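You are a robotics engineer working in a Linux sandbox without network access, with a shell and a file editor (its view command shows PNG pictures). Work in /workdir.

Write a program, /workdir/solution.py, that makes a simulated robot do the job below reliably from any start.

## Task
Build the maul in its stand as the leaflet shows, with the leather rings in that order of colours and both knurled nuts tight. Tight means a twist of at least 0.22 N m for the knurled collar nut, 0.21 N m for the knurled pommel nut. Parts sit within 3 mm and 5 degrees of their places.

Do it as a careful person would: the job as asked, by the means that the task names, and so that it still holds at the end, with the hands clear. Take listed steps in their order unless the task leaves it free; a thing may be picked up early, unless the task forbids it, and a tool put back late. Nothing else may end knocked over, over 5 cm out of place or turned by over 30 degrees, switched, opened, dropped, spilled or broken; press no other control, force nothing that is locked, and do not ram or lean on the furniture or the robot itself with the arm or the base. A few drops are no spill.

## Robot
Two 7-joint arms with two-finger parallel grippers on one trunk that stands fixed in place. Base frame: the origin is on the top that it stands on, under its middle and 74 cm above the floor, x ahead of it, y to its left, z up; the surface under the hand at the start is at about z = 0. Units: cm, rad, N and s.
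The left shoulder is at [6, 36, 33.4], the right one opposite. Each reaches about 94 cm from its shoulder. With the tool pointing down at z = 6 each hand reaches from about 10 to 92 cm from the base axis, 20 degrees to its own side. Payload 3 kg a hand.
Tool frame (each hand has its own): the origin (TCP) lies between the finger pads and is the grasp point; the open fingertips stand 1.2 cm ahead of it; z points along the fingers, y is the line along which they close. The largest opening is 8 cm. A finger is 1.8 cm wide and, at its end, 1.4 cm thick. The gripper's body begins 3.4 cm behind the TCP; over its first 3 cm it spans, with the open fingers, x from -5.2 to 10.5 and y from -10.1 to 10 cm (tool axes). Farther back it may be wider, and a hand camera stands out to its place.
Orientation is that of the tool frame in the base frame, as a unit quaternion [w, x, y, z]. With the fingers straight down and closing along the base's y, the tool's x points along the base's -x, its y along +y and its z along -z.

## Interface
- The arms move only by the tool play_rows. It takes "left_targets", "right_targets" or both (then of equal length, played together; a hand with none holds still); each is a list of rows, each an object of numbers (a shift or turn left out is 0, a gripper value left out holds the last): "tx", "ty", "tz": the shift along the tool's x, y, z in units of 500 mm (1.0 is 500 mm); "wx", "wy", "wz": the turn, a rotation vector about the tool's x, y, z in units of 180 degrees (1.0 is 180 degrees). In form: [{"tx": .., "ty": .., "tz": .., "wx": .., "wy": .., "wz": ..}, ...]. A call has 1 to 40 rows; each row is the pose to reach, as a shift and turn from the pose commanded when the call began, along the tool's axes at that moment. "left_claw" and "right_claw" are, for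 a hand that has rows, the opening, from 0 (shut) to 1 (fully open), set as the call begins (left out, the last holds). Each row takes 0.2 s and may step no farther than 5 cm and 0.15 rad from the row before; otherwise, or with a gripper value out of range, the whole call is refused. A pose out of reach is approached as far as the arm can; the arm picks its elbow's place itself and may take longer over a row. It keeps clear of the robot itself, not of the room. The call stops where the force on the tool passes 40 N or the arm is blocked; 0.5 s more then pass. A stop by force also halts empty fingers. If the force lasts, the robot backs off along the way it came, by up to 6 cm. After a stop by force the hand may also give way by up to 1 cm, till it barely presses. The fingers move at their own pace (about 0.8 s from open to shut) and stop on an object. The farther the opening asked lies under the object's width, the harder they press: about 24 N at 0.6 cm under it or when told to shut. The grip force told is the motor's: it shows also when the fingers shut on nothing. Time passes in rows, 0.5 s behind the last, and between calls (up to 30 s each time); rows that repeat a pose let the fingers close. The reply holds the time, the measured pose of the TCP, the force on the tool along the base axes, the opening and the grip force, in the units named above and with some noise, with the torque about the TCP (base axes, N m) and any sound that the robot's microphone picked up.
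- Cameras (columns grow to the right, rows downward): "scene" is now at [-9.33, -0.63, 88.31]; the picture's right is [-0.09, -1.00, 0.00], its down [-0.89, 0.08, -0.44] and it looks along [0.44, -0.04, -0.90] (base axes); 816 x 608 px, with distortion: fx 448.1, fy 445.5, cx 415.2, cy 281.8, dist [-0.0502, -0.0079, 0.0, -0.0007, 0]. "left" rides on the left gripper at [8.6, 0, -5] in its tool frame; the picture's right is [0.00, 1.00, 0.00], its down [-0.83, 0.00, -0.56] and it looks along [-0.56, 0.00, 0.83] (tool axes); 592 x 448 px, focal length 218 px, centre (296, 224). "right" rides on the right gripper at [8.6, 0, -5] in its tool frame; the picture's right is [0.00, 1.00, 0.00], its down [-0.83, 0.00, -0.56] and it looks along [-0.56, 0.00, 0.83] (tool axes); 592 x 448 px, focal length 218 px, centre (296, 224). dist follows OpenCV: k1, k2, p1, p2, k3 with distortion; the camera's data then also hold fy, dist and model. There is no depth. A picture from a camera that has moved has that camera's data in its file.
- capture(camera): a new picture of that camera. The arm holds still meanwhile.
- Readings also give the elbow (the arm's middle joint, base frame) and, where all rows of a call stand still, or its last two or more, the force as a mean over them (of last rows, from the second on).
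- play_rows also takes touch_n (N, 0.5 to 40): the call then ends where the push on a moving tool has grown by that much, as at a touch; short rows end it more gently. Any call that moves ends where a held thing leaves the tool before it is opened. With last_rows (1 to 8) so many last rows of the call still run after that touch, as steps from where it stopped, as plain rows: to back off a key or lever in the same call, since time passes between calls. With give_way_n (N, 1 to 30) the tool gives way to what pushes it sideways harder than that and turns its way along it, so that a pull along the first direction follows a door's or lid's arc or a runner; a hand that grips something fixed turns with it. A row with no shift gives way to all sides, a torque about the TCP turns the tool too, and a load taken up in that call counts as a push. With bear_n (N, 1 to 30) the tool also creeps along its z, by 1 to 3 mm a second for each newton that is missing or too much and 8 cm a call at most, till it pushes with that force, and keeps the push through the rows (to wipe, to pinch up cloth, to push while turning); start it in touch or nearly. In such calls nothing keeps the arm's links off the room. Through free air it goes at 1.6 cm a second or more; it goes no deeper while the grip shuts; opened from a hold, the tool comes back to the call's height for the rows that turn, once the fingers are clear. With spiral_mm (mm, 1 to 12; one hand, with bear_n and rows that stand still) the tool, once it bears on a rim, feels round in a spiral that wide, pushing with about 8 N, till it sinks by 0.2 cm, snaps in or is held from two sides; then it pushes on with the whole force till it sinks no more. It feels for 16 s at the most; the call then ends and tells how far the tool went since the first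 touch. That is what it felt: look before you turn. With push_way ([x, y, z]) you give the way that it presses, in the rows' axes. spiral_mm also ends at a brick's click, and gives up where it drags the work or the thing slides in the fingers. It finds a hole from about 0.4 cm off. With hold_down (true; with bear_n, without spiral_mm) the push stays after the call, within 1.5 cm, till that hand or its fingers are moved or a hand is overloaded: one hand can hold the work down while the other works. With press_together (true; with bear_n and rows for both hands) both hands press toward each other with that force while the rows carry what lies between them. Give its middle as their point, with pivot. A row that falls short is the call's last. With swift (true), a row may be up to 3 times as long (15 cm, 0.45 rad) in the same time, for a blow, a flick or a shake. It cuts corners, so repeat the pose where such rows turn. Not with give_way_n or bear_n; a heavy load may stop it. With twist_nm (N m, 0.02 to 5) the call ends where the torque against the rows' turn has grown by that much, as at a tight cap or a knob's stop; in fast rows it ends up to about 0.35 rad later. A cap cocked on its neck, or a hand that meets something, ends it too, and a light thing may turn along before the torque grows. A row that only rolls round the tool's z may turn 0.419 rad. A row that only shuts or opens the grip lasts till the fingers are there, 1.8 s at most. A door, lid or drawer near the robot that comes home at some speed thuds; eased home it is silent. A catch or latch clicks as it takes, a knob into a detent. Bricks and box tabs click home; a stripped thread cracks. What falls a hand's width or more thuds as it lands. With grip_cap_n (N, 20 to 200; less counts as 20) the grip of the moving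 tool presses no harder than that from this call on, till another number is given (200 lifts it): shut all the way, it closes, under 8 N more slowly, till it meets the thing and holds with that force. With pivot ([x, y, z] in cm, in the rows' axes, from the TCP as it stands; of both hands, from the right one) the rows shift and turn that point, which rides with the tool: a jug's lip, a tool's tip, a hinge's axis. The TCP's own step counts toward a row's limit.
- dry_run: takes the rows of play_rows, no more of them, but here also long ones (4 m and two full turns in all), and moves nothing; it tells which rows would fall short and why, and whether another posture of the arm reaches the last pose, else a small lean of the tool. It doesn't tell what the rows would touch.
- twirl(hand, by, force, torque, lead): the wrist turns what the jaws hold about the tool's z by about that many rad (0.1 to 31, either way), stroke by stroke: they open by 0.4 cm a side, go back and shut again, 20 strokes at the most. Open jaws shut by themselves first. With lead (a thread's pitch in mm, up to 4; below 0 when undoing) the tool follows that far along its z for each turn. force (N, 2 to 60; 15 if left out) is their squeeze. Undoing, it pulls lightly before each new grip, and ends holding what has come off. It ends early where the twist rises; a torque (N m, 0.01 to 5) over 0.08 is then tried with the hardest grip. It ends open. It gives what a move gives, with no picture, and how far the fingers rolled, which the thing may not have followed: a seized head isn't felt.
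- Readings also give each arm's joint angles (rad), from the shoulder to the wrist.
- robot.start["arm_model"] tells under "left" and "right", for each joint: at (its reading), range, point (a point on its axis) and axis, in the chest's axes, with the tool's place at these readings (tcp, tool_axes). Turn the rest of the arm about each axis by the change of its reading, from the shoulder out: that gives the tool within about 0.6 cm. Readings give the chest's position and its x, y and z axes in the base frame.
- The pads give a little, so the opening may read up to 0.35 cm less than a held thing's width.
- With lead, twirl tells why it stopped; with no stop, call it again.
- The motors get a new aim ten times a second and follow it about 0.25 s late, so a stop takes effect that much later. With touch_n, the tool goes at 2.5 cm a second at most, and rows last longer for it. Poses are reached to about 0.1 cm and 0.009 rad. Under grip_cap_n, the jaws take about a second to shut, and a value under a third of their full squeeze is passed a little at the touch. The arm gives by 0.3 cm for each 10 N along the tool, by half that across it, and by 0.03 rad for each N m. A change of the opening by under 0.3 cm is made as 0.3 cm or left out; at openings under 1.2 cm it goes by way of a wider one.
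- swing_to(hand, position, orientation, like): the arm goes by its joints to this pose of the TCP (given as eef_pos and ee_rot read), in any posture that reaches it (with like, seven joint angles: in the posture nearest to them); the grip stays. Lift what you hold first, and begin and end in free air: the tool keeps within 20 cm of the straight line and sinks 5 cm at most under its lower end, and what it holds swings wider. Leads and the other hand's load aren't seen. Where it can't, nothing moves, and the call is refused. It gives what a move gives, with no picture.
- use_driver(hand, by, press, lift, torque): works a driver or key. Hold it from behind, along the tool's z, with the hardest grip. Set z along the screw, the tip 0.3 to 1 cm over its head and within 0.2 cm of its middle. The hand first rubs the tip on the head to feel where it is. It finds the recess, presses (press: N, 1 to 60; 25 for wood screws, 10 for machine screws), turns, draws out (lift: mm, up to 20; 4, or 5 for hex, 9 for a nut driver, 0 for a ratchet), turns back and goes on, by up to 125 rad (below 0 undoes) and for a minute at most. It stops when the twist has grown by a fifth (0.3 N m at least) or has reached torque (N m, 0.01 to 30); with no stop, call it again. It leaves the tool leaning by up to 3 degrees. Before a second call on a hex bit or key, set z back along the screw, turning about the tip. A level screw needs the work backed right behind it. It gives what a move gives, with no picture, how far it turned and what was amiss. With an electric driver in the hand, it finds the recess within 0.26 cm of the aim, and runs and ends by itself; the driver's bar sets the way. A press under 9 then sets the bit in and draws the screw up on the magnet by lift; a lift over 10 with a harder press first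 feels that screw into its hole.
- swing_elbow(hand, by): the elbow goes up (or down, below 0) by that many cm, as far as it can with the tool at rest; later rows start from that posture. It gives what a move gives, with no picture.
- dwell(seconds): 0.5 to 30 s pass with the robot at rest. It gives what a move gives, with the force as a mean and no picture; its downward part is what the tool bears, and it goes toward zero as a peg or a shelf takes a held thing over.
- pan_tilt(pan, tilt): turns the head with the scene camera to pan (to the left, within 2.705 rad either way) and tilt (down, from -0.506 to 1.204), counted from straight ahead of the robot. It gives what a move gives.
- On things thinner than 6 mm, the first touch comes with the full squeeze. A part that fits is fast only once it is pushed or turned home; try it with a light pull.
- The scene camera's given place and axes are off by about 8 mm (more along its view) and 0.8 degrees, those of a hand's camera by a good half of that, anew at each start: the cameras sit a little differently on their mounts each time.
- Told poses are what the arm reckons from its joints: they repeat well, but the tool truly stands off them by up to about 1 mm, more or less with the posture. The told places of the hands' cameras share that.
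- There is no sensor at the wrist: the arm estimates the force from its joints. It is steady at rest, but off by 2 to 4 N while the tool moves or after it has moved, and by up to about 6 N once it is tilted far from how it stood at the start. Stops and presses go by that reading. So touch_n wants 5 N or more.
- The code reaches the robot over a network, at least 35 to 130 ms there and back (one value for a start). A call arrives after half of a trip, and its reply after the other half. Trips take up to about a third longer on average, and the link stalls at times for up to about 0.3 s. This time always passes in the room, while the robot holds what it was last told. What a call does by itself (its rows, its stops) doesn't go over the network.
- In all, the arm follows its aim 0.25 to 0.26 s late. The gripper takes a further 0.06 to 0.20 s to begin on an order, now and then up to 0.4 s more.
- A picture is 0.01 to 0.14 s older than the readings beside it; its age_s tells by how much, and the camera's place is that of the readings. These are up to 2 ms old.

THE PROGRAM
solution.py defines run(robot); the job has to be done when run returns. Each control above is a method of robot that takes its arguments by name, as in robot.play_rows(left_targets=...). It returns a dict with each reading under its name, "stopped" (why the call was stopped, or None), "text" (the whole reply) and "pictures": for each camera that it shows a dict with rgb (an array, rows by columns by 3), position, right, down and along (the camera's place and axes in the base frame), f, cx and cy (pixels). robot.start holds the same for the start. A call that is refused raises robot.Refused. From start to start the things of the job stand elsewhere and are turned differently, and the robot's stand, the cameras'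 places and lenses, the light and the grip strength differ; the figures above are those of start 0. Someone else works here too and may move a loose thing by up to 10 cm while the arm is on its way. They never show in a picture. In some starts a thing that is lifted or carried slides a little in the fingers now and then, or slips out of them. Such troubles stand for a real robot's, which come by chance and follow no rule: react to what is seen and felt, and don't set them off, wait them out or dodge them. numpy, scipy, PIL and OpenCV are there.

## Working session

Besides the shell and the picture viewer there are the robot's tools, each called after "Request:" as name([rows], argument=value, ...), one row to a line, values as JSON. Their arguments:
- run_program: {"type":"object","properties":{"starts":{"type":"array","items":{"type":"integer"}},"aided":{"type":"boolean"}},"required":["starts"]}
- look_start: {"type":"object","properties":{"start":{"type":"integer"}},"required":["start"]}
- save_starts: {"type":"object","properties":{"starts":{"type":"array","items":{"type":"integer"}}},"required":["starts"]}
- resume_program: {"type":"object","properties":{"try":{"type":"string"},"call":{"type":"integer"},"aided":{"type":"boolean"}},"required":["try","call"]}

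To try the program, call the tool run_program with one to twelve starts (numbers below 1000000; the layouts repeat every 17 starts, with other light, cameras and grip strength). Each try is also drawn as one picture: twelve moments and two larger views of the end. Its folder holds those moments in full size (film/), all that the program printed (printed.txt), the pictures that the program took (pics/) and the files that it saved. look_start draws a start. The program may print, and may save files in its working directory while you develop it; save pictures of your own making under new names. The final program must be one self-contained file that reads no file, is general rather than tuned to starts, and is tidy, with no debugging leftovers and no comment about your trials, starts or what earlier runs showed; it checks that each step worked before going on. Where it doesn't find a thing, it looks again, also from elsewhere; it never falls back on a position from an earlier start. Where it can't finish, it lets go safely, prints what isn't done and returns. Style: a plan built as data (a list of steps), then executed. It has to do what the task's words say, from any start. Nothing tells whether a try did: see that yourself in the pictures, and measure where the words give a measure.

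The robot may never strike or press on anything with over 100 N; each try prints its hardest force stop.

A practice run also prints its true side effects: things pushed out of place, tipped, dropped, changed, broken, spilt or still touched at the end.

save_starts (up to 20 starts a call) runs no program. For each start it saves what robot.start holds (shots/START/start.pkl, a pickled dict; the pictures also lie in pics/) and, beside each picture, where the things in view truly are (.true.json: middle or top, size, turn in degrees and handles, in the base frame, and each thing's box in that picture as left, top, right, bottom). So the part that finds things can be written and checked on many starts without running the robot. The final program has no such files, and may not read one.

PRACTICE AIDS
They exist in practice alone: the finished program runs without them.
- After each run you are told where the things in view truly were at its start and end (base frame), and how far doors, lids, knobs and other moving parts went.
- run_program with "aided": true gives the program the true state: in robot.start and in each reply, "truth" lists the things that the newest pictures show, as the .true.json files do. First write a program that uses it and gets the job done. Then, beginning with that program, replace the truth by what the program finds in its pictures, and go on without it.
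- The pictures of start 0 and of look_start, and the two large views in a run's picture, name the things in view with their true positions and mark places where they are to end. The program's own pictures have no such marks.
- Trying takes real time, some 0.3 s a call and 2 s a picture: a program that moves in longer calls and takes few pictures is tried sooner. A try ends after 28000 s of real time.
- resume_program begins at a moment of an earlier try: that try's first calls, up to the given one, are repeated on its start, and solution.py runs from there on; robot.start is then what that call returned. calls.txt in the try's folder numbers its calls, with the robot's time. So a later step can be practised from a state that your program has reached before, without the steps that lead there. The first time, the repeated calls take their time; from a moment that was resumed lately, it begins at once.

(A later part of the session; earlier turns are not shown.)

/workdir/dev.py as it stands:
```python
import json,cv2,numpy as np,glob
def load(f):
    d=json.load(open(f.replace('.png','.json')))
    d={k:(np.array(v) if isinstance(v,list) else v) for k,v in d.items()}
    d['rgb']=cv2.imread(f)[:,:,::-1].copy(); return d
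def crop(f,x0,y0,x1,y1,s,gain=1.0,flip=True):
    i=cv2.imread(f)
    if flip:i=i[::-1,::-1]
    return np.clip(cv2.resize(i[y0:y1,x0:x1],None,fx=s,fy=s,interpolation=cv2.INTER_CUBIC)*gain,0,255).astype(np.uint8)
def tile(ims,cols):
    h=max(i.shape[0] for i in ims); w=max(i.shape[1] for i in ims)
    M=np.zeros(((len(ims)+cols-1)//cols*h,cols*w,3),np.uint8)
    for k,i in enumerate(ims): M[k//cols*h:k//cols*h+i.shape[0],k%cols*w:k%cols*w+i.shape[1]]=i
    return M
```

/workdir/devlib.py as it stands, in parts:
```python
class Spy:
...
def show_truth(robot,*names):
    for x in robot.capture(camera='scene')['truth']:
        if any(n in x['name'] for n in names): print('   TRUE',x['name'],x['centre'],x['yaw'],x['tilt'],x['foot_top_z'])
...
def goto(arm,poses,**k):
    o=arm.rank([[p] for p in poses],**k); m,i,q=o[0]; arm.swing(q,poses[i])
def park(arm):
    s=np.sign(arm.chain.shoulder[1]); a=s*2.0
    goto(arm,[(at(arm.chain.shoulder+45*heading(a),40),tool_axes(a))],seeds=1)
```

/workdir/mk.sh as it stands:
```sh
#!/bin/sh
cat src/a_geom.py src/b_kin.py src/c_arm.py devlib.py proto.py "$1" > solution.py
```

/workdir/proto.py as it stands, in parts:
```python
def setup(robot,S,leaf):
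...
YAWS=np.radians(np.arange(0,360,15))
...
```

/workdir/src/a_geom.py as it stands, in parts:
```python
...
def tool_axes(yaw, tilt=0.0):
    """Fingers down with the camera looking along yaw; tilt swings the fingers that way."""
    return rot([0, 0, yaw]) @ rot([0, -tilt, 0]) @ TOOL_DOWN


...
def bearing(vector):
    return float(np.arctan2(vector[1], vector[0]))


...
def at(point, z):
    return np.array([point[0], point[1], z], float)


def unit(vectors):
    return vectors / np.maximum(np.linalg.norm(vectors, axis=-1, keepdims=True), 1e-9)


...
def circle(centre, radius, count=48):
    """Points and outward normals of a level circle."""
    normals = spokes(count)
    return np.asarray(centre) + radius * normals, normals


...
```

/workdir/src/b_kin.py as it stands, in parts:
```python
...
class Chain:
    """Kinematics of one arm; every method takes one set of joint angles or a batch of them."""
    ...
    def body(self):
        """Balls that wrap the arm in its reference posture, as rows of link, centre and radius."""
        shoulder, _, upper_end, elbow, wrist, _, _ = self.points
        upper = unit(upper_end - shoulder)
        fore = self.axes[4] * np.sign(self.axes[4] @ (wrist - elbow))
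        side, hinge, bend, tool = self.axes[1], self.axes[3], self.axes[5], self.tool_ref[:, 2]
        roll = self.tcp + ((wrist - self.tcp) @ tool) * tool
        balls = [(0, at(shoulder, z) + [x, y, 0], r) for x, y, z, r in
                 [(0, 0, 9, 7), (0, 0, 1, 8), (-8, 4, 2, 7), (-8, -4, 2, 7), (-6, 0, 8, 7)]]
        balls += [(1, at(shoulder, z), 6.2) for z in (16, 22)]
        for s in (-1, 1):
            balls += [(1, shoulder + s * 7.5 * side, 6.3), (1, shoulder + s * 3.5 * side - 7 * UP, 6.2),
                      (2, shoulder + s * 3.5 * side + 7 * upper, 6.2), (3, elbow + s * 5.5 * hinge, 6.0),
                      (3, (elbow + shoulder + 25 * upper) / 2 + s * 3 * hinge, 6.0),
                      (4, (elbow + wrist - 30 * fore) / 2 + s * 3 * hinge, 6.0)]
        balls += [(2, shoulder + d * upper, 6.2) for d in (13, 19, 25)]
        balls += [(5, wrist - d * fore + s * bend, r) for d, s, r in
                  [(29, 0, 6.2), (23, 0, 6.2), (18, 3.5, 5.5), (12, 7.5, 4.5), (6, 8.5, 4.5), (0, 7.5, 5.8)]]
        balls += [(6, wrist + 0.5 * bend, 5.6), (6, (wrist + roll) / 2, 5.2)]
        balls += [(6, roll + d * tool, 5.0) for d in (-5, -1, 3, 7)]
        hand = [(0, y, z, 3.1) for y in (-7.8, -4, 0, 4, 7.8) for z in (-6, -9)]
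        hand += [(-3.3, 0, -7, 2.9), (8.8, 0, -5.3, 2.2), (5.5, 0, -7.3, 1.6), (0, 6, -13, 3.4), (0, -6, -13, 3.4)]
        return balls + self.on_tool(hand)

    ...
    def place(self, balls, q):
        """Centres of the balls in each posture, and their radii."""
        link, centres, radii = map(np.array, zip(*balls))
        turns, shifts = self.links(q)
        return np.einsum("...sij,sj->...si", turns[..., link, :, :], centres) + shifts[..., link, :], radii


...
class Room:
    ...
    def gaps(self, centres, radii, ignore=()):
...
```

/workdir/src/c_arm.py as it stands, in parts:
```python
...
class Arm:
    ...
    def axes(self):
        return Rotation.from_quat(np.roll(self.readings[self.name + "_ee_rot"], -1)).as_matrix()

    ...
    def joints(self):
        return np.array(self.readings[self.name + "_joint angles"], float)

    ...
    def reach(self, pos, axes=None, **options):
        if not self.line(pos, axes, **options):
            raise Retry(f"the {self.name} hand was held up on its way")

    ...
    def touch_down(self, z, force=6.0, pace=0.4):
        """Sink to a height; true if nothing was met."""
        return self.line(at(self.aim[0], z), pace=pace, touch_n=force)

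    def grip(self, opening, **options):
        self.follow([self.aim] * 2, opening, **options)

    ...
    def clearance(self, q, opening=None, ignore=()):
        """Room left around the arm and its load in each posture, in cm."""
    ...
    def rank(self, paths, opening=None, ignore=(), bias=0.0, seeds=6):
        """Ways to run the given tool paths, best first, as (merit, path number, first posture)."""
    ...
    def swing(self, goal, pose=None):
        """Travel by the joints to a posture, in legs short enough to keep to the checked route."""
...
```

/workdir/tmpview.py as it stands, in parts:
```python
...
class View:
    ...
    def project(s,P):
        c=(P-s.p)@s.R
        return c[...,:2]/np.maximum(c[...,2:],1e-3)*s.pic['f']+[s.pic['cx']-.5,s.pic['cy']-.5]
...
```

```bash
cd /workdir && cut -c1-330 runs/024_start1/printed.txt | head -14; ls runs/024_start1/pics | grep png | tail -28 | tr '\n' ' '; sed -n 308,318p runs/024_start1/calls.txt
```

```text
red left grip [  9.82 -21.8    1.44] 3.14
True [36.    4.53 19.4 ] [-1.2 -0.2  1.1]
#21 664.8 play_ l [44.09, 0.55, 5.45] F [-1.0, 0.6, 0.3] M [0.06, -0.16, 0.03] w 4.82 0.0 the left forearm leant on something, up to 14 N 
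#23 666.4 play_ l [44.21, 0.43, 5.56] F [-0.4, 0.9, 0.5] M [0.04, -0.08, -0.06] w 4.82 0.0 the left forearm leant on something, up to 44 N hardest press of base, trunk or arm so far: 43 N stops so far: 1 stopped in row 5 (left hand): the arm was blocked (forearm on something outside); the commanded pose is now the measured one 
#24 668.0 play_ l [44.23, 0.46, 5.53] F [-0.9, -0.1, 1.3] M [0.16, -0.16, -0.07] w 0.0 18.5 the left forearm leant on something, up to 14 N hardest press of base, trunk or arm so far: 43 N stops so far: 1 
brown left grip [44.23  0.46  5.53] 0.0
#26 669.6 play_ l [44.01, 0.81, 10.87] F [-0.8, -0.7, 0.8] M [0.16, -0.04, 0.01] w 0.0 17.7 the left forearm leant on something, up to 6 N hardest press of base, trunk or arm so far: 43 N stops so far: 1 
#27 671.5 swing l [40.62, 3.12, 26.14] F [0.0, 0.6, 0.2] M [-0.06, 0.0, 0.0] w 0.0 18.0 hardest press of base, trunk or arm so far: 43 N stops so far: 1 ('dq', np.float64(0.03))
#28 672.6 swing l [36.02, 4.49, 25.36] F [1.1, -0.7, 0.2] M [0.22, 0.24, -0.05] w 0.0 18.0 hardest press of base, trunk or arm so far: 43 N stops so far: 1 ('dq', np.float64(0.0))
#30 673.8 play_ l [35.99, 4.47, 23.32] F [-0.8, 1.0, 2.7] M [-0.01, -0.12, 0.05] w 0.0 18.1 hardest press of base, trunk or arm so far: 43 N stops so far: 1 
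#31 675.7 play_ l [36.05, 4.44, 22.8] F [-2.5, 0.4, 2.3] M [0.07, -0.25, -0.04] w 0.0 18.2 hardest press of base, trunk or arm so far: 43 N stops so far: 1 stopped in row 7 (left hand): the force on the tool changed by as much as was asked; the commanded pose now lies on the row's line, as far along as the tool got 
False [36.05  4.44 22.8 ] [-2.5  0.4  2.3]
#33 677.3 play_ l [35.98, 4.51, 22.81] F [-2.4, 0.6, 1.7] M [0.01, -0.22, -0.02] w 4.85 0.0 hardest press of base, trunk or arm so far: 43 N stops so far: 1 
#34 678.5 play_ l [35.96, 4.56, 27.01] F [-0.6, -0.1, 0.7] M [0.02, -0.14, 0.09] w 4.85 0.0 hardest press of base, trunk or arm so far: 43 N stops so far: 1 
361_left.png 365_left.png 368_left.png 375_left.png 378_left.png 382_left.png 385_left.png 396_right.png 399_right.png 403_right.png 406_right.png 412_right.png 415_right.png 419_right.png 423_right.png 429_right.png 432_right.png 436_right.png 439_right.png 445_right.png 449_right.png 453_right.png 456_right.png 462_right.png 465_right.png 469_right.png 472_right.png 473_scene.png 308 657.5 s capture
309 659.0 s play_rows
310 660.4 s play_rows
311 661.8 s swing_to
312 663.3 s swing_to
313 664.8 s play_rows
314 664.9 s capture
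315 666.4 s play_rows
316 668.0 s play_rows
317 668.2 s capture
318 669.6 s play_rows
```

```bash
cd /workdir && cat > r2.py <<'E'
def run(robot):
    robot=Spy(robot,False); S=np.array([36.,4.5]); room,L,R=setup(robot,S,(61,-.6))
    print(list(L.joints),np.degrees(bearing(-L.axes[:,0])),L.clearance(L.joints[None]))
    c,r=L.chain.place(L.balls,L.joints)
    for n in ('leaf','rod'):
        ig=[k for k in [*room.posts,*room.solids] if k!=n]
        g=np.array([room.gaps(c[None,k:k+1],r[k:k+1],ig)[0] for k in range(len(r))]); print(n,[(L.balls[k][0],c[k].round(1),r[k],g[k].round(1)) for k in g.argsort()[:3]])
    robot.capture(camera='scene')
    for z in (30,): 
        p=np.array([35,-35.,24]); 
        goto(R,[(p,tool_axes(1.2,1.0))],seeds=20); robot.capture(camera='right')
E
./mk.sh r2.py
```

```text
(no output)
```

Request:
resume_program(try="runs/024_start1", call=315)

```text
start 1: the program crashed; ended at 667 s after 1 calls; force stops 0; side effects: maul core is still touched; picture: runs/025_start1/film.png
truly, at the start (base frame, cm): maul core middle [59.9, 31.3, 10.2], turned -16.0 degrees; wide brass washer middle [42.9, 25.7, 0.4], turned 9.0 degrees; nylon head middle [14.1, 20.8, 3.0], turned 160.0 degrees; black leather ring middle [26.9, 2.3, 0.5], turned 98.0 degrees; cream leather ring middle [27.4, 31.3, 0.5], turned -12.0 degrees; brown leather ring middle [31.0, -24.6, 0.5], turned 38.0 degrees; brown leather ring middle [26.9, -13.1, 0.5], turned 7.0 degrees; red leather ring middle [9.8, -21.8, 0.5], turned 72.0 degrees; brown leather ring middle [44.0, 0.7, 0.5], turned -72.0 degrees; brown leather ring middle [36.7, -7.0, 0.5], turned 100.0 degrees; cream leather ring middle [16.4, 7.3, 0.5], turned 80.0 degrees; black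 leather ring middle [41.2, -23.3, 0.5], turned 101.0 degrees; butt plate middle [28.1, 15.9, 0.4], turned 44.0 degrees; knurled collar nut middle [29.4, 24.6, 0.8], turned 118.0 degrees; knurled pommel nut middle [34.8, 16.3, 1.1], turned -174.0 degrees; maul leaflet middle [61.0, -0.6, 13.3], turned -92.0 degrees
truly, at the end (base frame, cm): nylon head middle [36.1, 4.5, 6.0], turned 125.0 degrees; black leather ring middle [36.0, 4.5, 11.1], turned 66.0 degrees; cream leather ring middle [36.0, 4.5, 12.1], turned -61.0 degrees; brown leather ring middle [44.0, 0.7, 0.5], turned -72.0 degrees; brown leather ring middle [36.7, -7.0, 0.5], turned 100.0 degrees; cream leather ring middle [16.4, 7.3, 0.5], turned 80.0 degrees; black leather ring middle [41.2, -23.3, 0.5], turned 101.0 degrees; butt plate middle [28.1, 15.9, 0.4], turned 44.0 degrees; knurled collar nut middle [36.0, 4.5, 9.8], turned 60.0 degrees; knurled pommel nut middle [34.8, 16.3, 1.1], turned -174.0 degrees; maul leaflet middle [61.0, -0.6, 13.3], turned -92.0 degrees
[np.float64(0.176), np.float64(0.517), np.float64(0.511), np.float64(2.279), np.float64(-0.585), np.float64(0.459), np.float64(-2.765)] 134.86452168609898 [1.55014404]
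leaf [(7, array([50.4, -5.8, 10.9]), np.float64(2.2), np.float64(3.3)), (7, array([49.7,  6. , 11.6]), np.float64(3.1), np.float64(3.4)), (7, array([49.7,  6. , 14.6]), np.float64(3.1), np.float64(4.9))]
rod [(6, array([41. ,  8.8, 26.2]), np.float64(5.6), np.float64(1.6)), (6, array([42.3,  4.6, 26.2]), np.float64(5.2), np.float64(1.7)), (7, array([41.9,  2.8, 12.5]), np.float64(2.9), np.float64(2.4))]
Traceback (most recent call last):
  File "solution.py", line 483, in run
    goto(R,[(p,tool_axes(1.2,1.0))],seeds=20); robot.capture(camera='right')
    ~~~~^^^^^^^^^^^^^^^^^^^^^^^^^^^^^^^^^^^^^
  File "solution.py", line 443, in goto
    o=arm.rank([[p] for p in poses],**k); m,i,q=o[0]; arm.swing(q,poses[i])
                                                ~^^^
IndexError: list index out of range
```

```bash
cd /workdir && python3 - <<'E'
from dev import *
s=sorted(glob.glob('runs/025_start1/pics/*_scene.png'))[-1]; r=sorted(glob.glob('runs/025_start1/pics/*_right.png'))[-1]
cv2.imwrite('v/a.png',tile([crop(s,200,50,600,400,2.3,1.2,False),crop(r,96,50,496,400,2.3,1.2)],2))
E
```

```text
Traceback (most recent call last):
  File "<stdin>", line 2, in <module>
IndexError: list index out of range
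```

View /workdir/v/a.png

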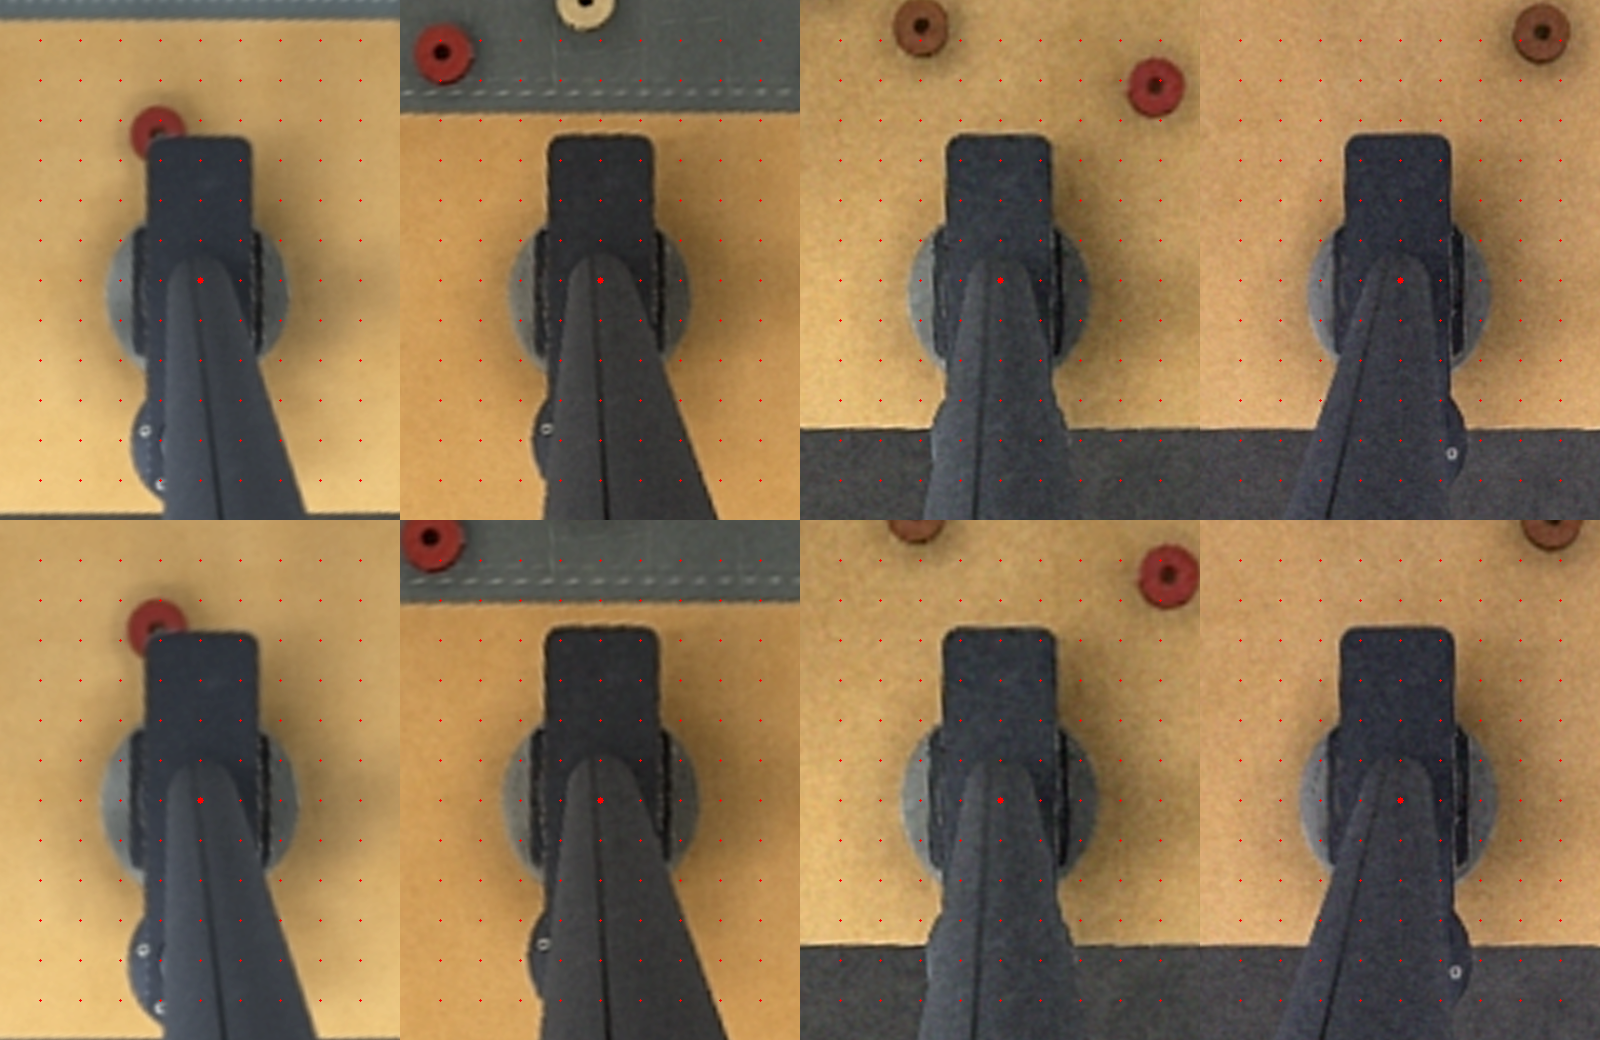

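```bash
cd /workdir && cat > r2.py <<'E'
def run(robot):
    robot=Spy(robot,False); S=np.array([36.,4.5]); room,L,R=setup(robot,S,(61,-.6))
    import pickle
    del room.posts['rod']
    for p,y,t in (((28,-26,24),1.9,.9),((48,-28,24),-1.3,-.9),((20,-18,30),.8,.7)):
        try: goto(R,[(np.array(p,float),tool_axes(y,t))],seeds=40); robot.capture(camera='right')
        except Exception as e: print(p,e)
    pickle.dump((robot.start['arm_model'],L.joints),open('q.pkl','wb'))
E
./mk.sh r2.py
```

```text
(no output)
```

Request:
resume_program(try="runs/024_start1", call=315)

```text
start 1: the program ran to its end; ended at 671 s after 3 calls; force stops 0; side effects: maul core is still touched; picture: runs/026_start1/film.png
truly, at the start (base frame, cm): maul core middle [59.9, 31.3, 10.2], turned -16.0 degrees; wide brass washer middle [42.9, 25.7, 0.4], turned 9.0 degrees; nylon head middle [14.1, 20.8, 3.0], turned 160.0 degrees; black leather ring middle [26.9, 2.3, 0.5], turned 98.0 degrees; cream leather ring middle [27.4, 31.3, 0.5], turned -12.0 degrees; brown leather ring middle [31.0, -24.6, 0.5], turned 38.0 degrees; brown leather ring middle [26.9, -13.1, 0.5], turned 7.0 degrees; red leather ring middle [9.8, -21.8, 0.5], turned 72.0 degrees; brown leather ring middle [44.0, 0.7, 0.5], turned -72.0 degrees; brown leather ring middle [36.7, -7.0, 0.5], turned 100.0 degrees; cream leather ring middle [16.4, 7.3, 0.5], turned 80.0 degrees; black leather ring middle [41.2, -23.3, 0.5], turned 101.0 degrees; butt plate middle [28.1, 15.9, 0.4], turned 44.0 degrees; knurled collar nut middle [29.4, 24.6, 0.8], turned 118.0 degrees; knurled pommel nut middle [34.8, 16.3, 1.1], turned -174.0 degrees; maul leaflet middle [61.0, -0.6, 13.3], turned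 -92.0 degrees
truly, at the end (base frame, cm): maul core middle [36.0, 4.5, 11.4], turned -32.0 degrees; wide brass washer middle [36.0, 4.5, 2.6], turned -10.0 degrees; nylon head middle [36.1, 4.5, 6.0], turned 126.0 degrees; black leather ring middle [36.0, 4.5, 11.1], turned 66.0 degrees; cream leather ring middle [36.0, 4.5, 12.1], turned -61.0 degrees; red leather ring middle [36.1, 4.4, 15.1], turned -20.0 degrees; brown leather ring middle [44.0, 0.7, 0.5], turned -72.0 degrees; brown leather ring middle [36.7, -7.0, 0.5], turned 100.0 degrees; cream leather ring middle [16.4, 7.3, 0.5], turned 80.0 degrees; black leather ring middle [41.2, -23.3, 0.5], turned 101.0 degrees; butt plate middle [28.1, 15.9, 0.4], turned 44.0 degrees; knurled collar nut middle [36.0, 4.5, 9.8], turned 60.0 degrees; knurled pommel nut middle [34.8, 16.3, 1.1], turned -174.0 degrees; maul leaflet middle [61.0, -0.6, 13.3], turned -92.0 degrees; blank spacer middle [35.0, -43.5, 1.1], turned -90.0 degrees; letter m type middle [43.0, -49.5, 1.3], turned -90.0 degrees
(28, -26, 24) list index out of range
#1 668.9 swing r [32.78, -69.75, 30.23] F [1.3, -1.6, 2.5] M [-0.04, 0.06, 0.1] w 4.79 0.2 the left forearm leant on something, up to 7 N hardest press of base, trunk or arm so far: 43 N stops so far: 1 ('dq', np.float64(0.01))
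#2 671.2 swing r [47.96, -27.97, 23.99] F [1.3, -1.7, 1.0] M [-0.08, -0.27, 0.09] w 4.79 0.1 the left forearm leant on something, up to 7 N hardest press of base, trunk or arm so far: 43 N stops so far: 1 ('dq', np.float64(0.2))
(20, -18, 30) list index out of range
```

```bash
cd /workdir && cat > t11.py <<'E'
import pickle
exec(open('tmpview.py').read()); exec(open('src/b_kin.py').read())
st=pickle.load(open('shots/1/start.pkl','rb')); ch=Chain(st['arm_model']['left'],np.array(st['chest position']),np.array(st['chest axes']))
q=np.array([0.176,0.517,0.511,2.279,-0.585,0.459,-2.765]); B=ch.body(); c,r=ch.place(B,q)
ims=[]
fs=sorted(glob.glob('runs/025_start1/pics/*_scene.png'))[-1:]+[f for f in sorted(glob.glob('runs/026_start1/pics/*_right.png')) if int(f.split('/')[-1][:3])>300]
for f in fs:
    v=View(load(f)); s=3; i=cv2.resize(np.clip(v.pic['rgb'][:,:,::-1]*1.2,0,255).astype(np.uint8),None,fx=s,fy=s,interpolation=cv2.INTER_CUBIC)
    for b,cc,rr in zip(B,c,r):
        if b[0] in(5,6):
            uv=v.project(cc); d=np.linalg.norm(cc-v.p); cv2.circle(i,tuple((uv*s).astype(int)),int(rr/d*v.pic['f']*s),(0,0,255) if b[0]==5 else (0,255,0),1)
    u=(v.project(np.array([41,6,24.]))*s).astype(int); cv2.circle(i,tuple((v.project(np.array([36,4.5,21.6]))*s).astype(int)),4,(255,0,0),-1)
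    i=i[max(u[1]-350,0):u[1]+350,max(u[0]-330,0):u[0]+330]; ims.append(i if 'scene' in f else i[::-1,::-1])
cv2.imwrite('v/a.png',tile(ims,3))
E
python3 t11.py
```

```text
(no output)
```

View /workdir/v/a.png

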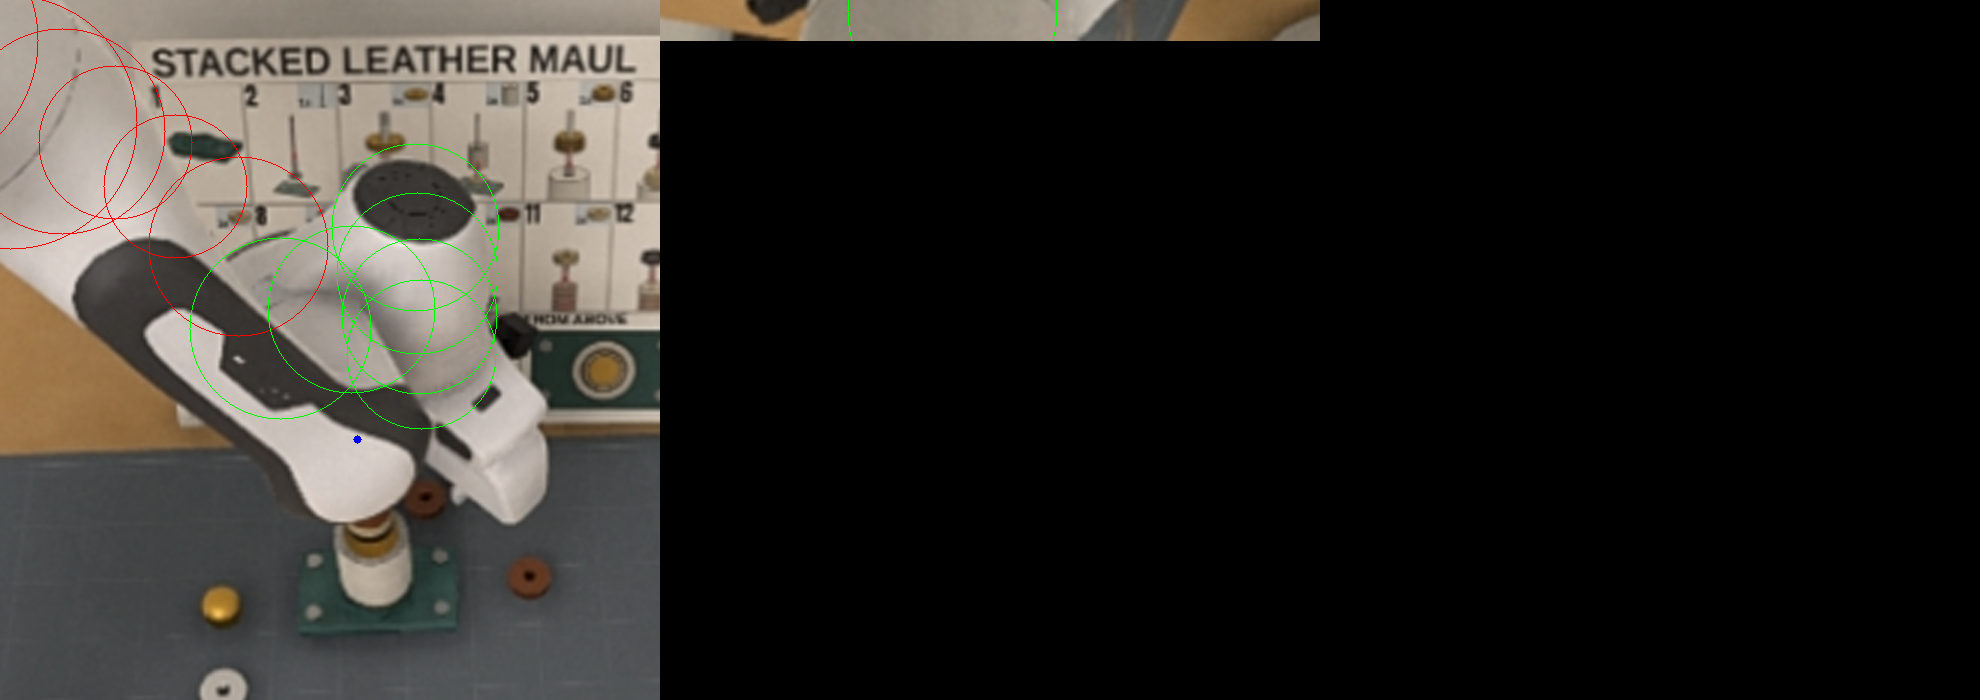

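```bash
cd /workdir && cat > t12.py <<'E'
import pickle
exec(open('tmpview.py').read()); exec(open('src/b_kin.py').read())
def proj(p,P):
    c=(P-p['position'])@np.stack([p['right'],p['down'],p['along']],1); x=c[...,:2]/c[...,2:]
    k1,k2,p1,p2,k3=p['dist']; r=(x**2).sum(-1,keepdims=True); x=x*(1+k1*r+k2*r*r)
    return x*[p['f'],p['fy']]+[p['cx'],p['cy']],c[...,2]
ims=[]
for s in (0,5):
    st=pickle.load(open(f'shots/{s}/start.pkl','rb')); p=load(f'shots/{s}/pics/000_scene.png'); i=p['rgb'][:,:,::-1].copy()
    for n in ('left','right'):
        ch=Chain(st['arm_model'][n],np.array(st['chest position']),np.array(st['chest axes']))
        if s==0: print(n,ch.axes.round(2).tolist())
        B=ch.body(); c,r=ch.place(B,np.array(st[n+'_joint angles']))
        for b,cc,rr in zip(B,c,r):
            if b[0] in(5,6):
                uv,d=proj(p,cc); cv2.circle(i,tuple(uv.astype(int)),int(rr/d*p['f']),(0,0,255) if b[0]==5 else (0,255,0),1)
    ims.append(i[:400])
cv2.imwrite('v/a.png',tile(ims,2))
E
python3 t12.py
```

```text
left [[0.0, 0.0, -1.0], [0.3, 0.95, 0.0], [-0.26, 0.08, -0.96], [0.39, 0.92, -0.03], [-0.75, 0.33, 0.57], [0.4, 0.92, 0.0], [-0.0, -0.0, 1.0]]
right [[0.0, 0.0, 1.0], [-0.1, 1.0, 0.0], [-0.46, -0.05, 0.89], [-0.19, 0.98, -0.05], [0.86, 0.14, -0.49], [-0.16, 0.99, 0.0], [0.0, 0.0, -1.0]]
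```

View /workdir/v/a.png

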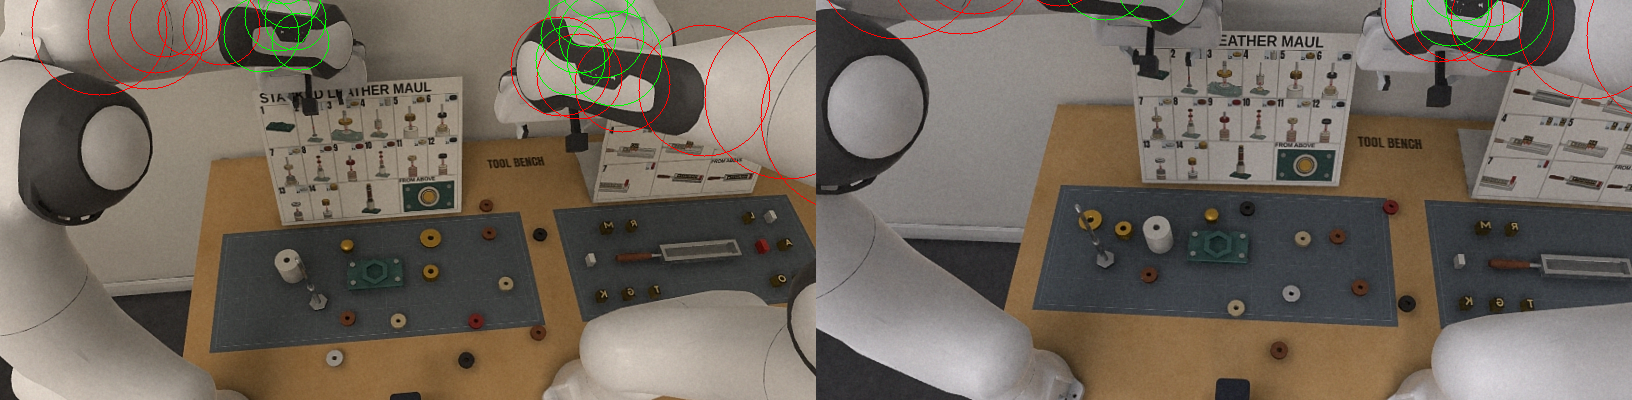

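```bash
cd /workdir && python3 - <<'E'
s=open('src/b_kin.py').read()
s=s.replace("side, hinge, bend, tool = self.axes[1], self.axes[3], self.axes[5], self.tool_ref[:, 2]","side, hinge, tool = self.axes[1], self.axes[3], self.tool_ref[:, 2]\n        bend = self.axes[5] * np.sign(self.axes[0, 2])")
open('src/b_kin.py','w').write(s)
E
cat > r2.py <<'E'
def run(robot):
    import pickle
    robot=Spy(robot,False); S=np.array([36.,4.5]); room,L,R=setup(robot,S,(61,-.6)); room.posts['rod']=(59.9,31.3,1,21)
    for a in (L,R): a.reach(at(a.pos,34))
    park(R); out=[]
    goto(L,[(np.array([35,12,12.]),tool_axes(0))],seeds=20)
    goto(R,[(np.array([36,-22,30.]),tool_axes(1.57,.6))],seeds=40); 
    for y,t in ((0,0),(1.57,0),(3.14,0),(-1.57,0),(-1.57,.9),(0,-.7)):
        try: goto(L,[(np.array([35,12,12.]),tool_axes(y,t))],seeds=20)
        except Exception as e: print(e); continue
        out.append((L.joints,R.joints,robot.capture(camera='right')['pictures']['right'],robot.capture(camera='scene')['pictures']['scene']))
    pickle.dump(out,open('q.pkl','wb'))
E
./mk.sh r2.py
```

```text
(no output)
```

Request:
run_program(starts=[1], aided=true)

```text
start 1: the program ran to its end; ended at 43 s after 28 calls; force stops 0; side effects: none; picture: runs/027_start1/film.png
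truly, at the start (base frame, cm): maul core middle [59.9, 31.3, 10.2], turned -16.0 degrees; wide brass washer middle [42.9, 25.7, 0.4], turned 9.0 degrees; nylon head middle [14.1, 20.8, 3.0], turned 160.0 degrees; black leather ring middle [26.9, 2.3, 0.5], turned 98.0 degrees; cream leather ring middle [27.4, 31.3, 0.5], turned -12.0 degrees; brown leather ring middle [31.0, -24.6, 0.5], turned 38.0 degrees; brown leather ring middle [26.9, -13.1, 0.5], turned 7.0 degrees; red leather ring middle [9.8, -21.8, 0.5], turned 72.0 degrees; brown leather ring middle [44.0, 0.7, 0.5], turned -72.0 degrees; brown leather ring middle [36.7, -7.0, 0.5], turned 100.0 degrees; cream leather ring middle [16.4, 7.3, 0.5], turned 80.0 degrees; black leather ring middle [41.2, -23.3, 0.5], turned 101.0 degrees; butt plate middle [28.1, 15.9, 0.4], turned 44.0 degrees; knurled collar nut middle [29.4, 24.6, 0.8], turned 118.0 degrees; knurled pommel nut middle [34.8, 16.3, 1.1], turned -174.0 degrees; maul leaflet middle [61.0, -0.6, 13.3], turned -92.0 degrees
truly, at the end (base frame, cm): maul core middle [59.9, 31.3, 10.2], turned -16.0 degrees; wide brass washer middle [42.9, 25.7, 0.4], turned 9.0 degrees; nylon head middle [14.1, 20.8, 3.0], turned 160.0 degrees; black leather ring middle [26.9, 2.3, 0.5], turned 98.0 degrees; cream leather ring middle [27.4, 31.3, 0.5], turned -12.0 degrees; brown leather ring middle [31.0, -24.6, 0.5], turned 38.0 degrees; brown leather ring middle [26.9, -13.1, 0.5], turned 7.0 degrees; red leather ring middle [9.8, -21.8, 0.5], turned 72.0 degrees; brown leather ring middle [44.0, 0.7, 0.5], turned -72.0 degrees; brown leather ring middle [36.7, -7.0, 0.5], turned 100.0 degrees; cream leather ring middle [16.4, 7.3, 0.5], turned 80.0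 degrees; black leather ring middle [41.2, -23.3, 0.5], turned 101.0 degrees; butt plate middle [28.1, 15.9, 0.4], turned 44.0 degrees; knurled collar nut middle [29.4, 24.6, 0.8], turned 118.0 degrees; knurled pommel nut middle [34.8, 16.3, 1.1], turned -174.0 degrees; maul leaflet middle [61.0, -0.6, 13.3], turned -92.0 degrees
```

```bash
cd /workdir && cat > t12.py <<'E'
import pickle
exec(open('tmpview.py').read()); exec(open('src/b_kin.py').read())
st=pickle.load(open('shots/1/start.pkl','rb')); ch=Chain(st['arm_model']['left'],np.array(st['chest position']),np.array(st['chest axes']))
out=pickle.load(open(glob.glob('runs/027_start1/**/q.pkl',recursive=True)[0],'rb')); ims=[]
for qL,qR,*pics in out:
  for p in pics[:1]:
    v=View(p); h,w=p['rgb'].shape[:2]; U,W=np.meshgrid(np.arange(w),np.arange(h)); D=unit(np.stack([(U+.5-p['cx'])/p['f'],(W+.5-p['cy'])/p['f'],U*0+1],-1))@v.R.T
    c,r=ch.place(ch.body(),qL); M=np.zeros((h,w),bool)
    for cc,rr in zip(c,r):
        d=cc-v.p; M|=(D@d>0)&(d@d-(D@d)**2<rr*rr)
    i=cv2.resize(np.clip(p['rgb'][:,:,::-1]*1.3,0,255).astype(np.uint8),None,fx=1.5,fy=1.5); M=cv2.resize(M.astype(np.uint8),None,fx=1.5,fy=1.5,interpolation=0)
    cv2.drawContours(i,cv2.findContours(M,1,1)[0],-1,(0,0,255),1); ims.append(i[::-1,::-1][:520,130:760])
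cv2.imwrite('v/a.png',tile(ims,3))
E
python3 t12.py
```

```text
(no output)
```

View /workdir/v/a.png

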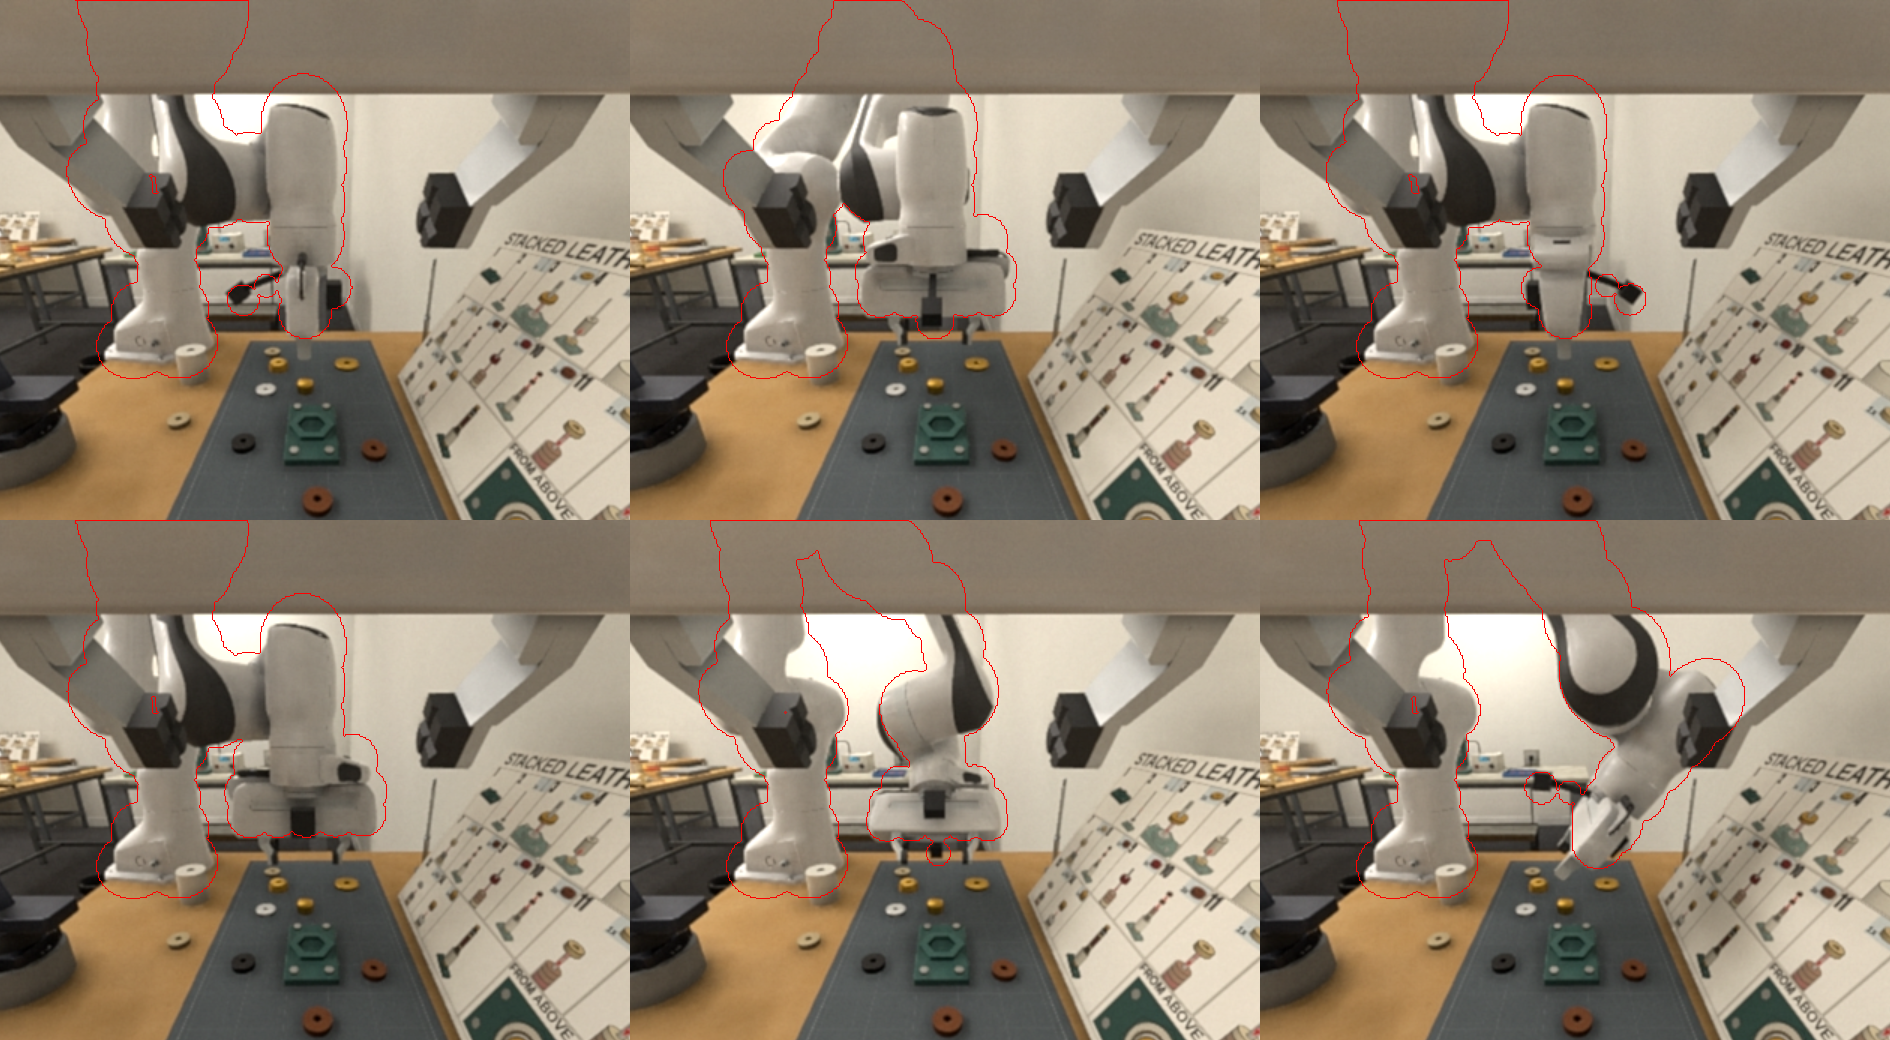

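```bash
cd /workdir && python3 - <<'E'
s=open('src/b_kin.py').read()
s=s.replace("(8.8, 0, -5.3, 2.2), (5.5, 0, -7.3, 1.6)","(9.2, 0, -5.8, 2.0), (6.2, 0, -7.7, 1.6), (3.8, 0, -8.8, 1.6)")
open('src/b_kin.py','w').write(s)
E
cat > r2.py <<'E'
def run(robot):
    robot=Spy(robot,False); S=np.array([36.,4.5]); room,L,R=setup(robot,S,(61,-.6))
    seat=15.6; last=L
    for n,xy,h,gz in (('brown',(44,.7),1,1.35),('brown',(36.7,-7),1,1.35),('cream',(16.4,7.3),1,1.35),('black',(41.2,-23.3),1,1.35),('butt',(28.1,15.9),.8,1.35),('pommel',(34.8,16.3),2.2,1.5)):
        op=4.8; t=0
        P=[[(at(xy,z),tool_axes(y,t)) for z in (11,8,6,3.5,gz)] for y in YAWS]
        arm=last; o=arm.rank(P,op,seeds=12)
        if not o or o[0][0]<3: park(arm); arm=arm.other; o=arm.rank(P,op,seeds=12)
        last=arm
        m,i,q=o[0]; arm.swing(q,P[i][0])
        arm.reach(at(xy,gz+4),opening=op); robot.capture(camera=arm.name)
        arm.touch_down(gz); arm.grip(0); print(n,arm.name,round(m,1),'grip',arm.pos,arm.width); robot.capture(camera=arm.name); arm.reach(at(xy,11))
        arm.load=[(0,0,.85,1.6)]
        P=[[(at(S,z),tool_axes(y,t)) for z in (24+gz,19.4)] for y in YAWS]
        m,i,q=arm.rank(P,ignore=('rod',))[0]; arm.swing(q,P[i][0]); arm.load=[]
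        robot.capture(camera=arm.name)
        arm.reach(at(S,22.0+gz))
        ok=arm.touch_down(max(19.4,seat+gz)); robot.capture(camera=arm.name); print(ok,arm.pos,arm.force)
        if n=='pommel': break
        arm.grip(op); arm.reach(at(S,27)); seat+=h
    show_truth(robot,'pommel','butt','core'); print(arm.joints)
    t=robot.r.twirl(hand=arm.name,by=6.28,force=15,torque=.3,lead=1.5); print(t['text'])
    show_truth(robot,'pommel','core')
E
./mk.sh r2.py
```

```text
(no output)
```

Request:
resume_program(try="runs/024_start1", call=310, aided=true)

```text
start 1: the program ran to its end; ended at 825 s after 101 calls; force stops 0; side effects: none; picture: runs/028_start1/film.png
truly, at the start (base frame, cm): maul core middle [59.9, 31.3, 10.2], turned -16.0 degrees; wide brass washer middle [42.9, 25.7, 0.4], turned 9.0 degrees; nylon head middle [14.1, 20.8, 3.0], turned 160.0 degrees; black leather ring middle [26.9, 2.3, 0.5], turned 98.0 degrees; cream leather ring middle [27.4, 31.3, 0.5], turned -12.0 degrees; brown leather ring middle [31.0, -24.6, 0.5], turned 38.0 degrees; brown leather ring middle [26.9, -13.1, 0.5], turned 7.0 degrees; red leather ring middle [9.8, -21.8, 0.5], turned 72.0 degrees; brown leather ring middle [44.0, 0.7, 0.5], turned -72.0 degrees; brown leather ring middle [36.7, -7.0, 0.5], turned 100.0 degrees; cream leather ring middle [16.4, 7.3, 0.5], turned 80.0 degrees; black leather ring middle [41.2, -23.3, 0.5], turned 101.0 degrees; butt plate middle [28.1, 15.9, 0.4], turned 44.0 degrees; knurled collar nut middle [29.4, 24.6, 0.8], turned 118.0 degrees; knurled pommel nut middle [34.8, 16.3, 1.1], turned -174.0 degrees; maul leaflet middle [61.0, -0.6, 13.3], turned -92.0 degrees
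truly, at the end (base frame, cm): nylon head middle [36.1, 4.5, 6.0], turned 125.0 degrees; black leather ring middle [36.0, 4.5, 11.1], turned 66.0 degrees; cream leather ring middle [36.0, 4.5, 12.1], turned -61.0 degrees; brown leather ring middle [36.0, 4.5, 14.1], turned 71.0 degrees; brown leather ring middle [36.0, 4.5, 13.1], turned 5.0 degrees; red leather ring middle [36.0, 4.5, 15.1], turned -20.0 degrees; brown leather ring middle [36.0, 4.5, 16.1], turned -41.0 degrees; brown leather ring middle [36.0, 4.5, 17.1], turned 115.0 degrees; cream leather ring middle [36.0, 4.5, 18.1], turned 20.0 degrees; black leather ring middle [36.0, 4.5, 19.1], turned 161.0 degrees; butt plate middle [36.0, 4.5, 20.0], turned 44.0 degrees; knurled collar nut middle [36.0, 4.5, 9.8], turned 60.0 degrees; knurled pommel nut middle [36.0, 4.5, 22.1], turned -158.0 degrees; maul leaflet middle [61.0, -0.6, 13.3], turned -92.0 degrees
brown right 4.1 grip [44.06  0.65  1.37] 3.14
True [36.03  4.51 19.38] [-0.8 -1.2  1.3]
brown right 4.5 grip [36.72 -7.05  1.31] 3.07
True [36.03  4.52 19.36] [-0.9 -1.8  1. ]
cream right 4.6 grip [16.4   7.3   1.35] 3.1
True [36.03  4.53 19.39] [0.1 0.  2. ]
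black right 4.3 grip [ 41.27 -23.25   1.3 ] 3.07
True [36.05  4.54 19.99] [ 0.4 -1.6  1.2]
butt right 5.0 grip [28.07 15.89  1.36] 3.33
True [36.03  4.53 20.97] [ 0.  -2.9  1.9]
pommel right 4.7 grip [34.8  16.29  1.53] 2.77
#97 805.2 play_ r [36.01, 4.53, 22.62] F [0.5, -1.5, 1.6] M [0.21, -0.08, 0.18] w 2.74 23.1 stopped in row 6 (right hand): the force on the tool changed by as much as was asked; the commanded pose now lies on the row's line, as far along as the tool got 
False [36.01  4.53 22.62] [ 0.5 -1.5  1.6]
   TRUE butt plate [36.0, 4.5, 20.0] 44.0 0 [19.6, 20.4]
   TRUE knurled pommel nut [36.0, 4.5, 22.2] -158.0 0 [21.1, 23.3]
[ 1.086  0.017 -0.152  2.346  0.003  0.78  -1.424]
clock: 824.6
left_eef_pos: [-12.73, 76.91, 40.0]
left_ee_rot: [-0.001, 0.841, -0.541, 0.0]
left_force: [0.9, 0.2, 0.2]
left_mean force: [0.97, 0.11, 0.29]
left_moment: [0.11, 0.16, 0.01]
left_width: 4.82
left_grip_force: 0.1
left_joint angles: [-1.948, -0.34, -0.047, 2.257, -0.014, 1.225, 0.01]
left_elbow: [6.71, 33.3, 65.9]
right_eef_pos: [35.98, 4.51, 22.49]
right_ee_rot: [0.001, 0.383, 0.924, -0.001]
right_force: [0.5, -1.3, 0.5]
right_mean force: [0.43, -1.35, 0.51]
right_moment: [0.15, -0.06, 0.16]
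right_width: 4.26
right_grip_force: 0.1
right_joint angles: [0.894, 0.019, 0.04, 2.347, -0.007, 0.775, 1.724]
right_elbow: [11.29, -28.92, 64.79]
chest position: [-0.0, 0.01, 33.4]
chest axes: [[1.0, 0.0, 0.0], [0.0, 1.0, 0.0], [0.0, 0.0, 1.0]]
head pan, tilt: [-0.031, 1.08]
fingers rolled: 6.283
strokes: 3
   TRUE knurled pommel nut [36.0, 4.5, 22.1] -158.0 0 [21.0, 23.2]
```

```bash
cd /workdir && cat > r2.py <<'E'
def run(robot):
    robot=Spy(robot,False); S=np.array([36.,4.5]); room,L,R=setup(robot,S,(61,-.6))
    arm=R
    for by,tq in ((31,.3),(3,.3),(3,.4)):
        t=robot.r.twirl(hand=arm.name,by=by,force=15,torque=tq,lead=1.5); print([l for l in t['text'].split('\n') if not l.startswith(('left','chest','head','right_j','right_elb'))],t['stopped'],[k for k in t if not k.startswith(('left','right'))])
        show_truth(robot,'pommel','core','butt','collar')
E
./mk.sh r2.py
```

```text
(no output)
```

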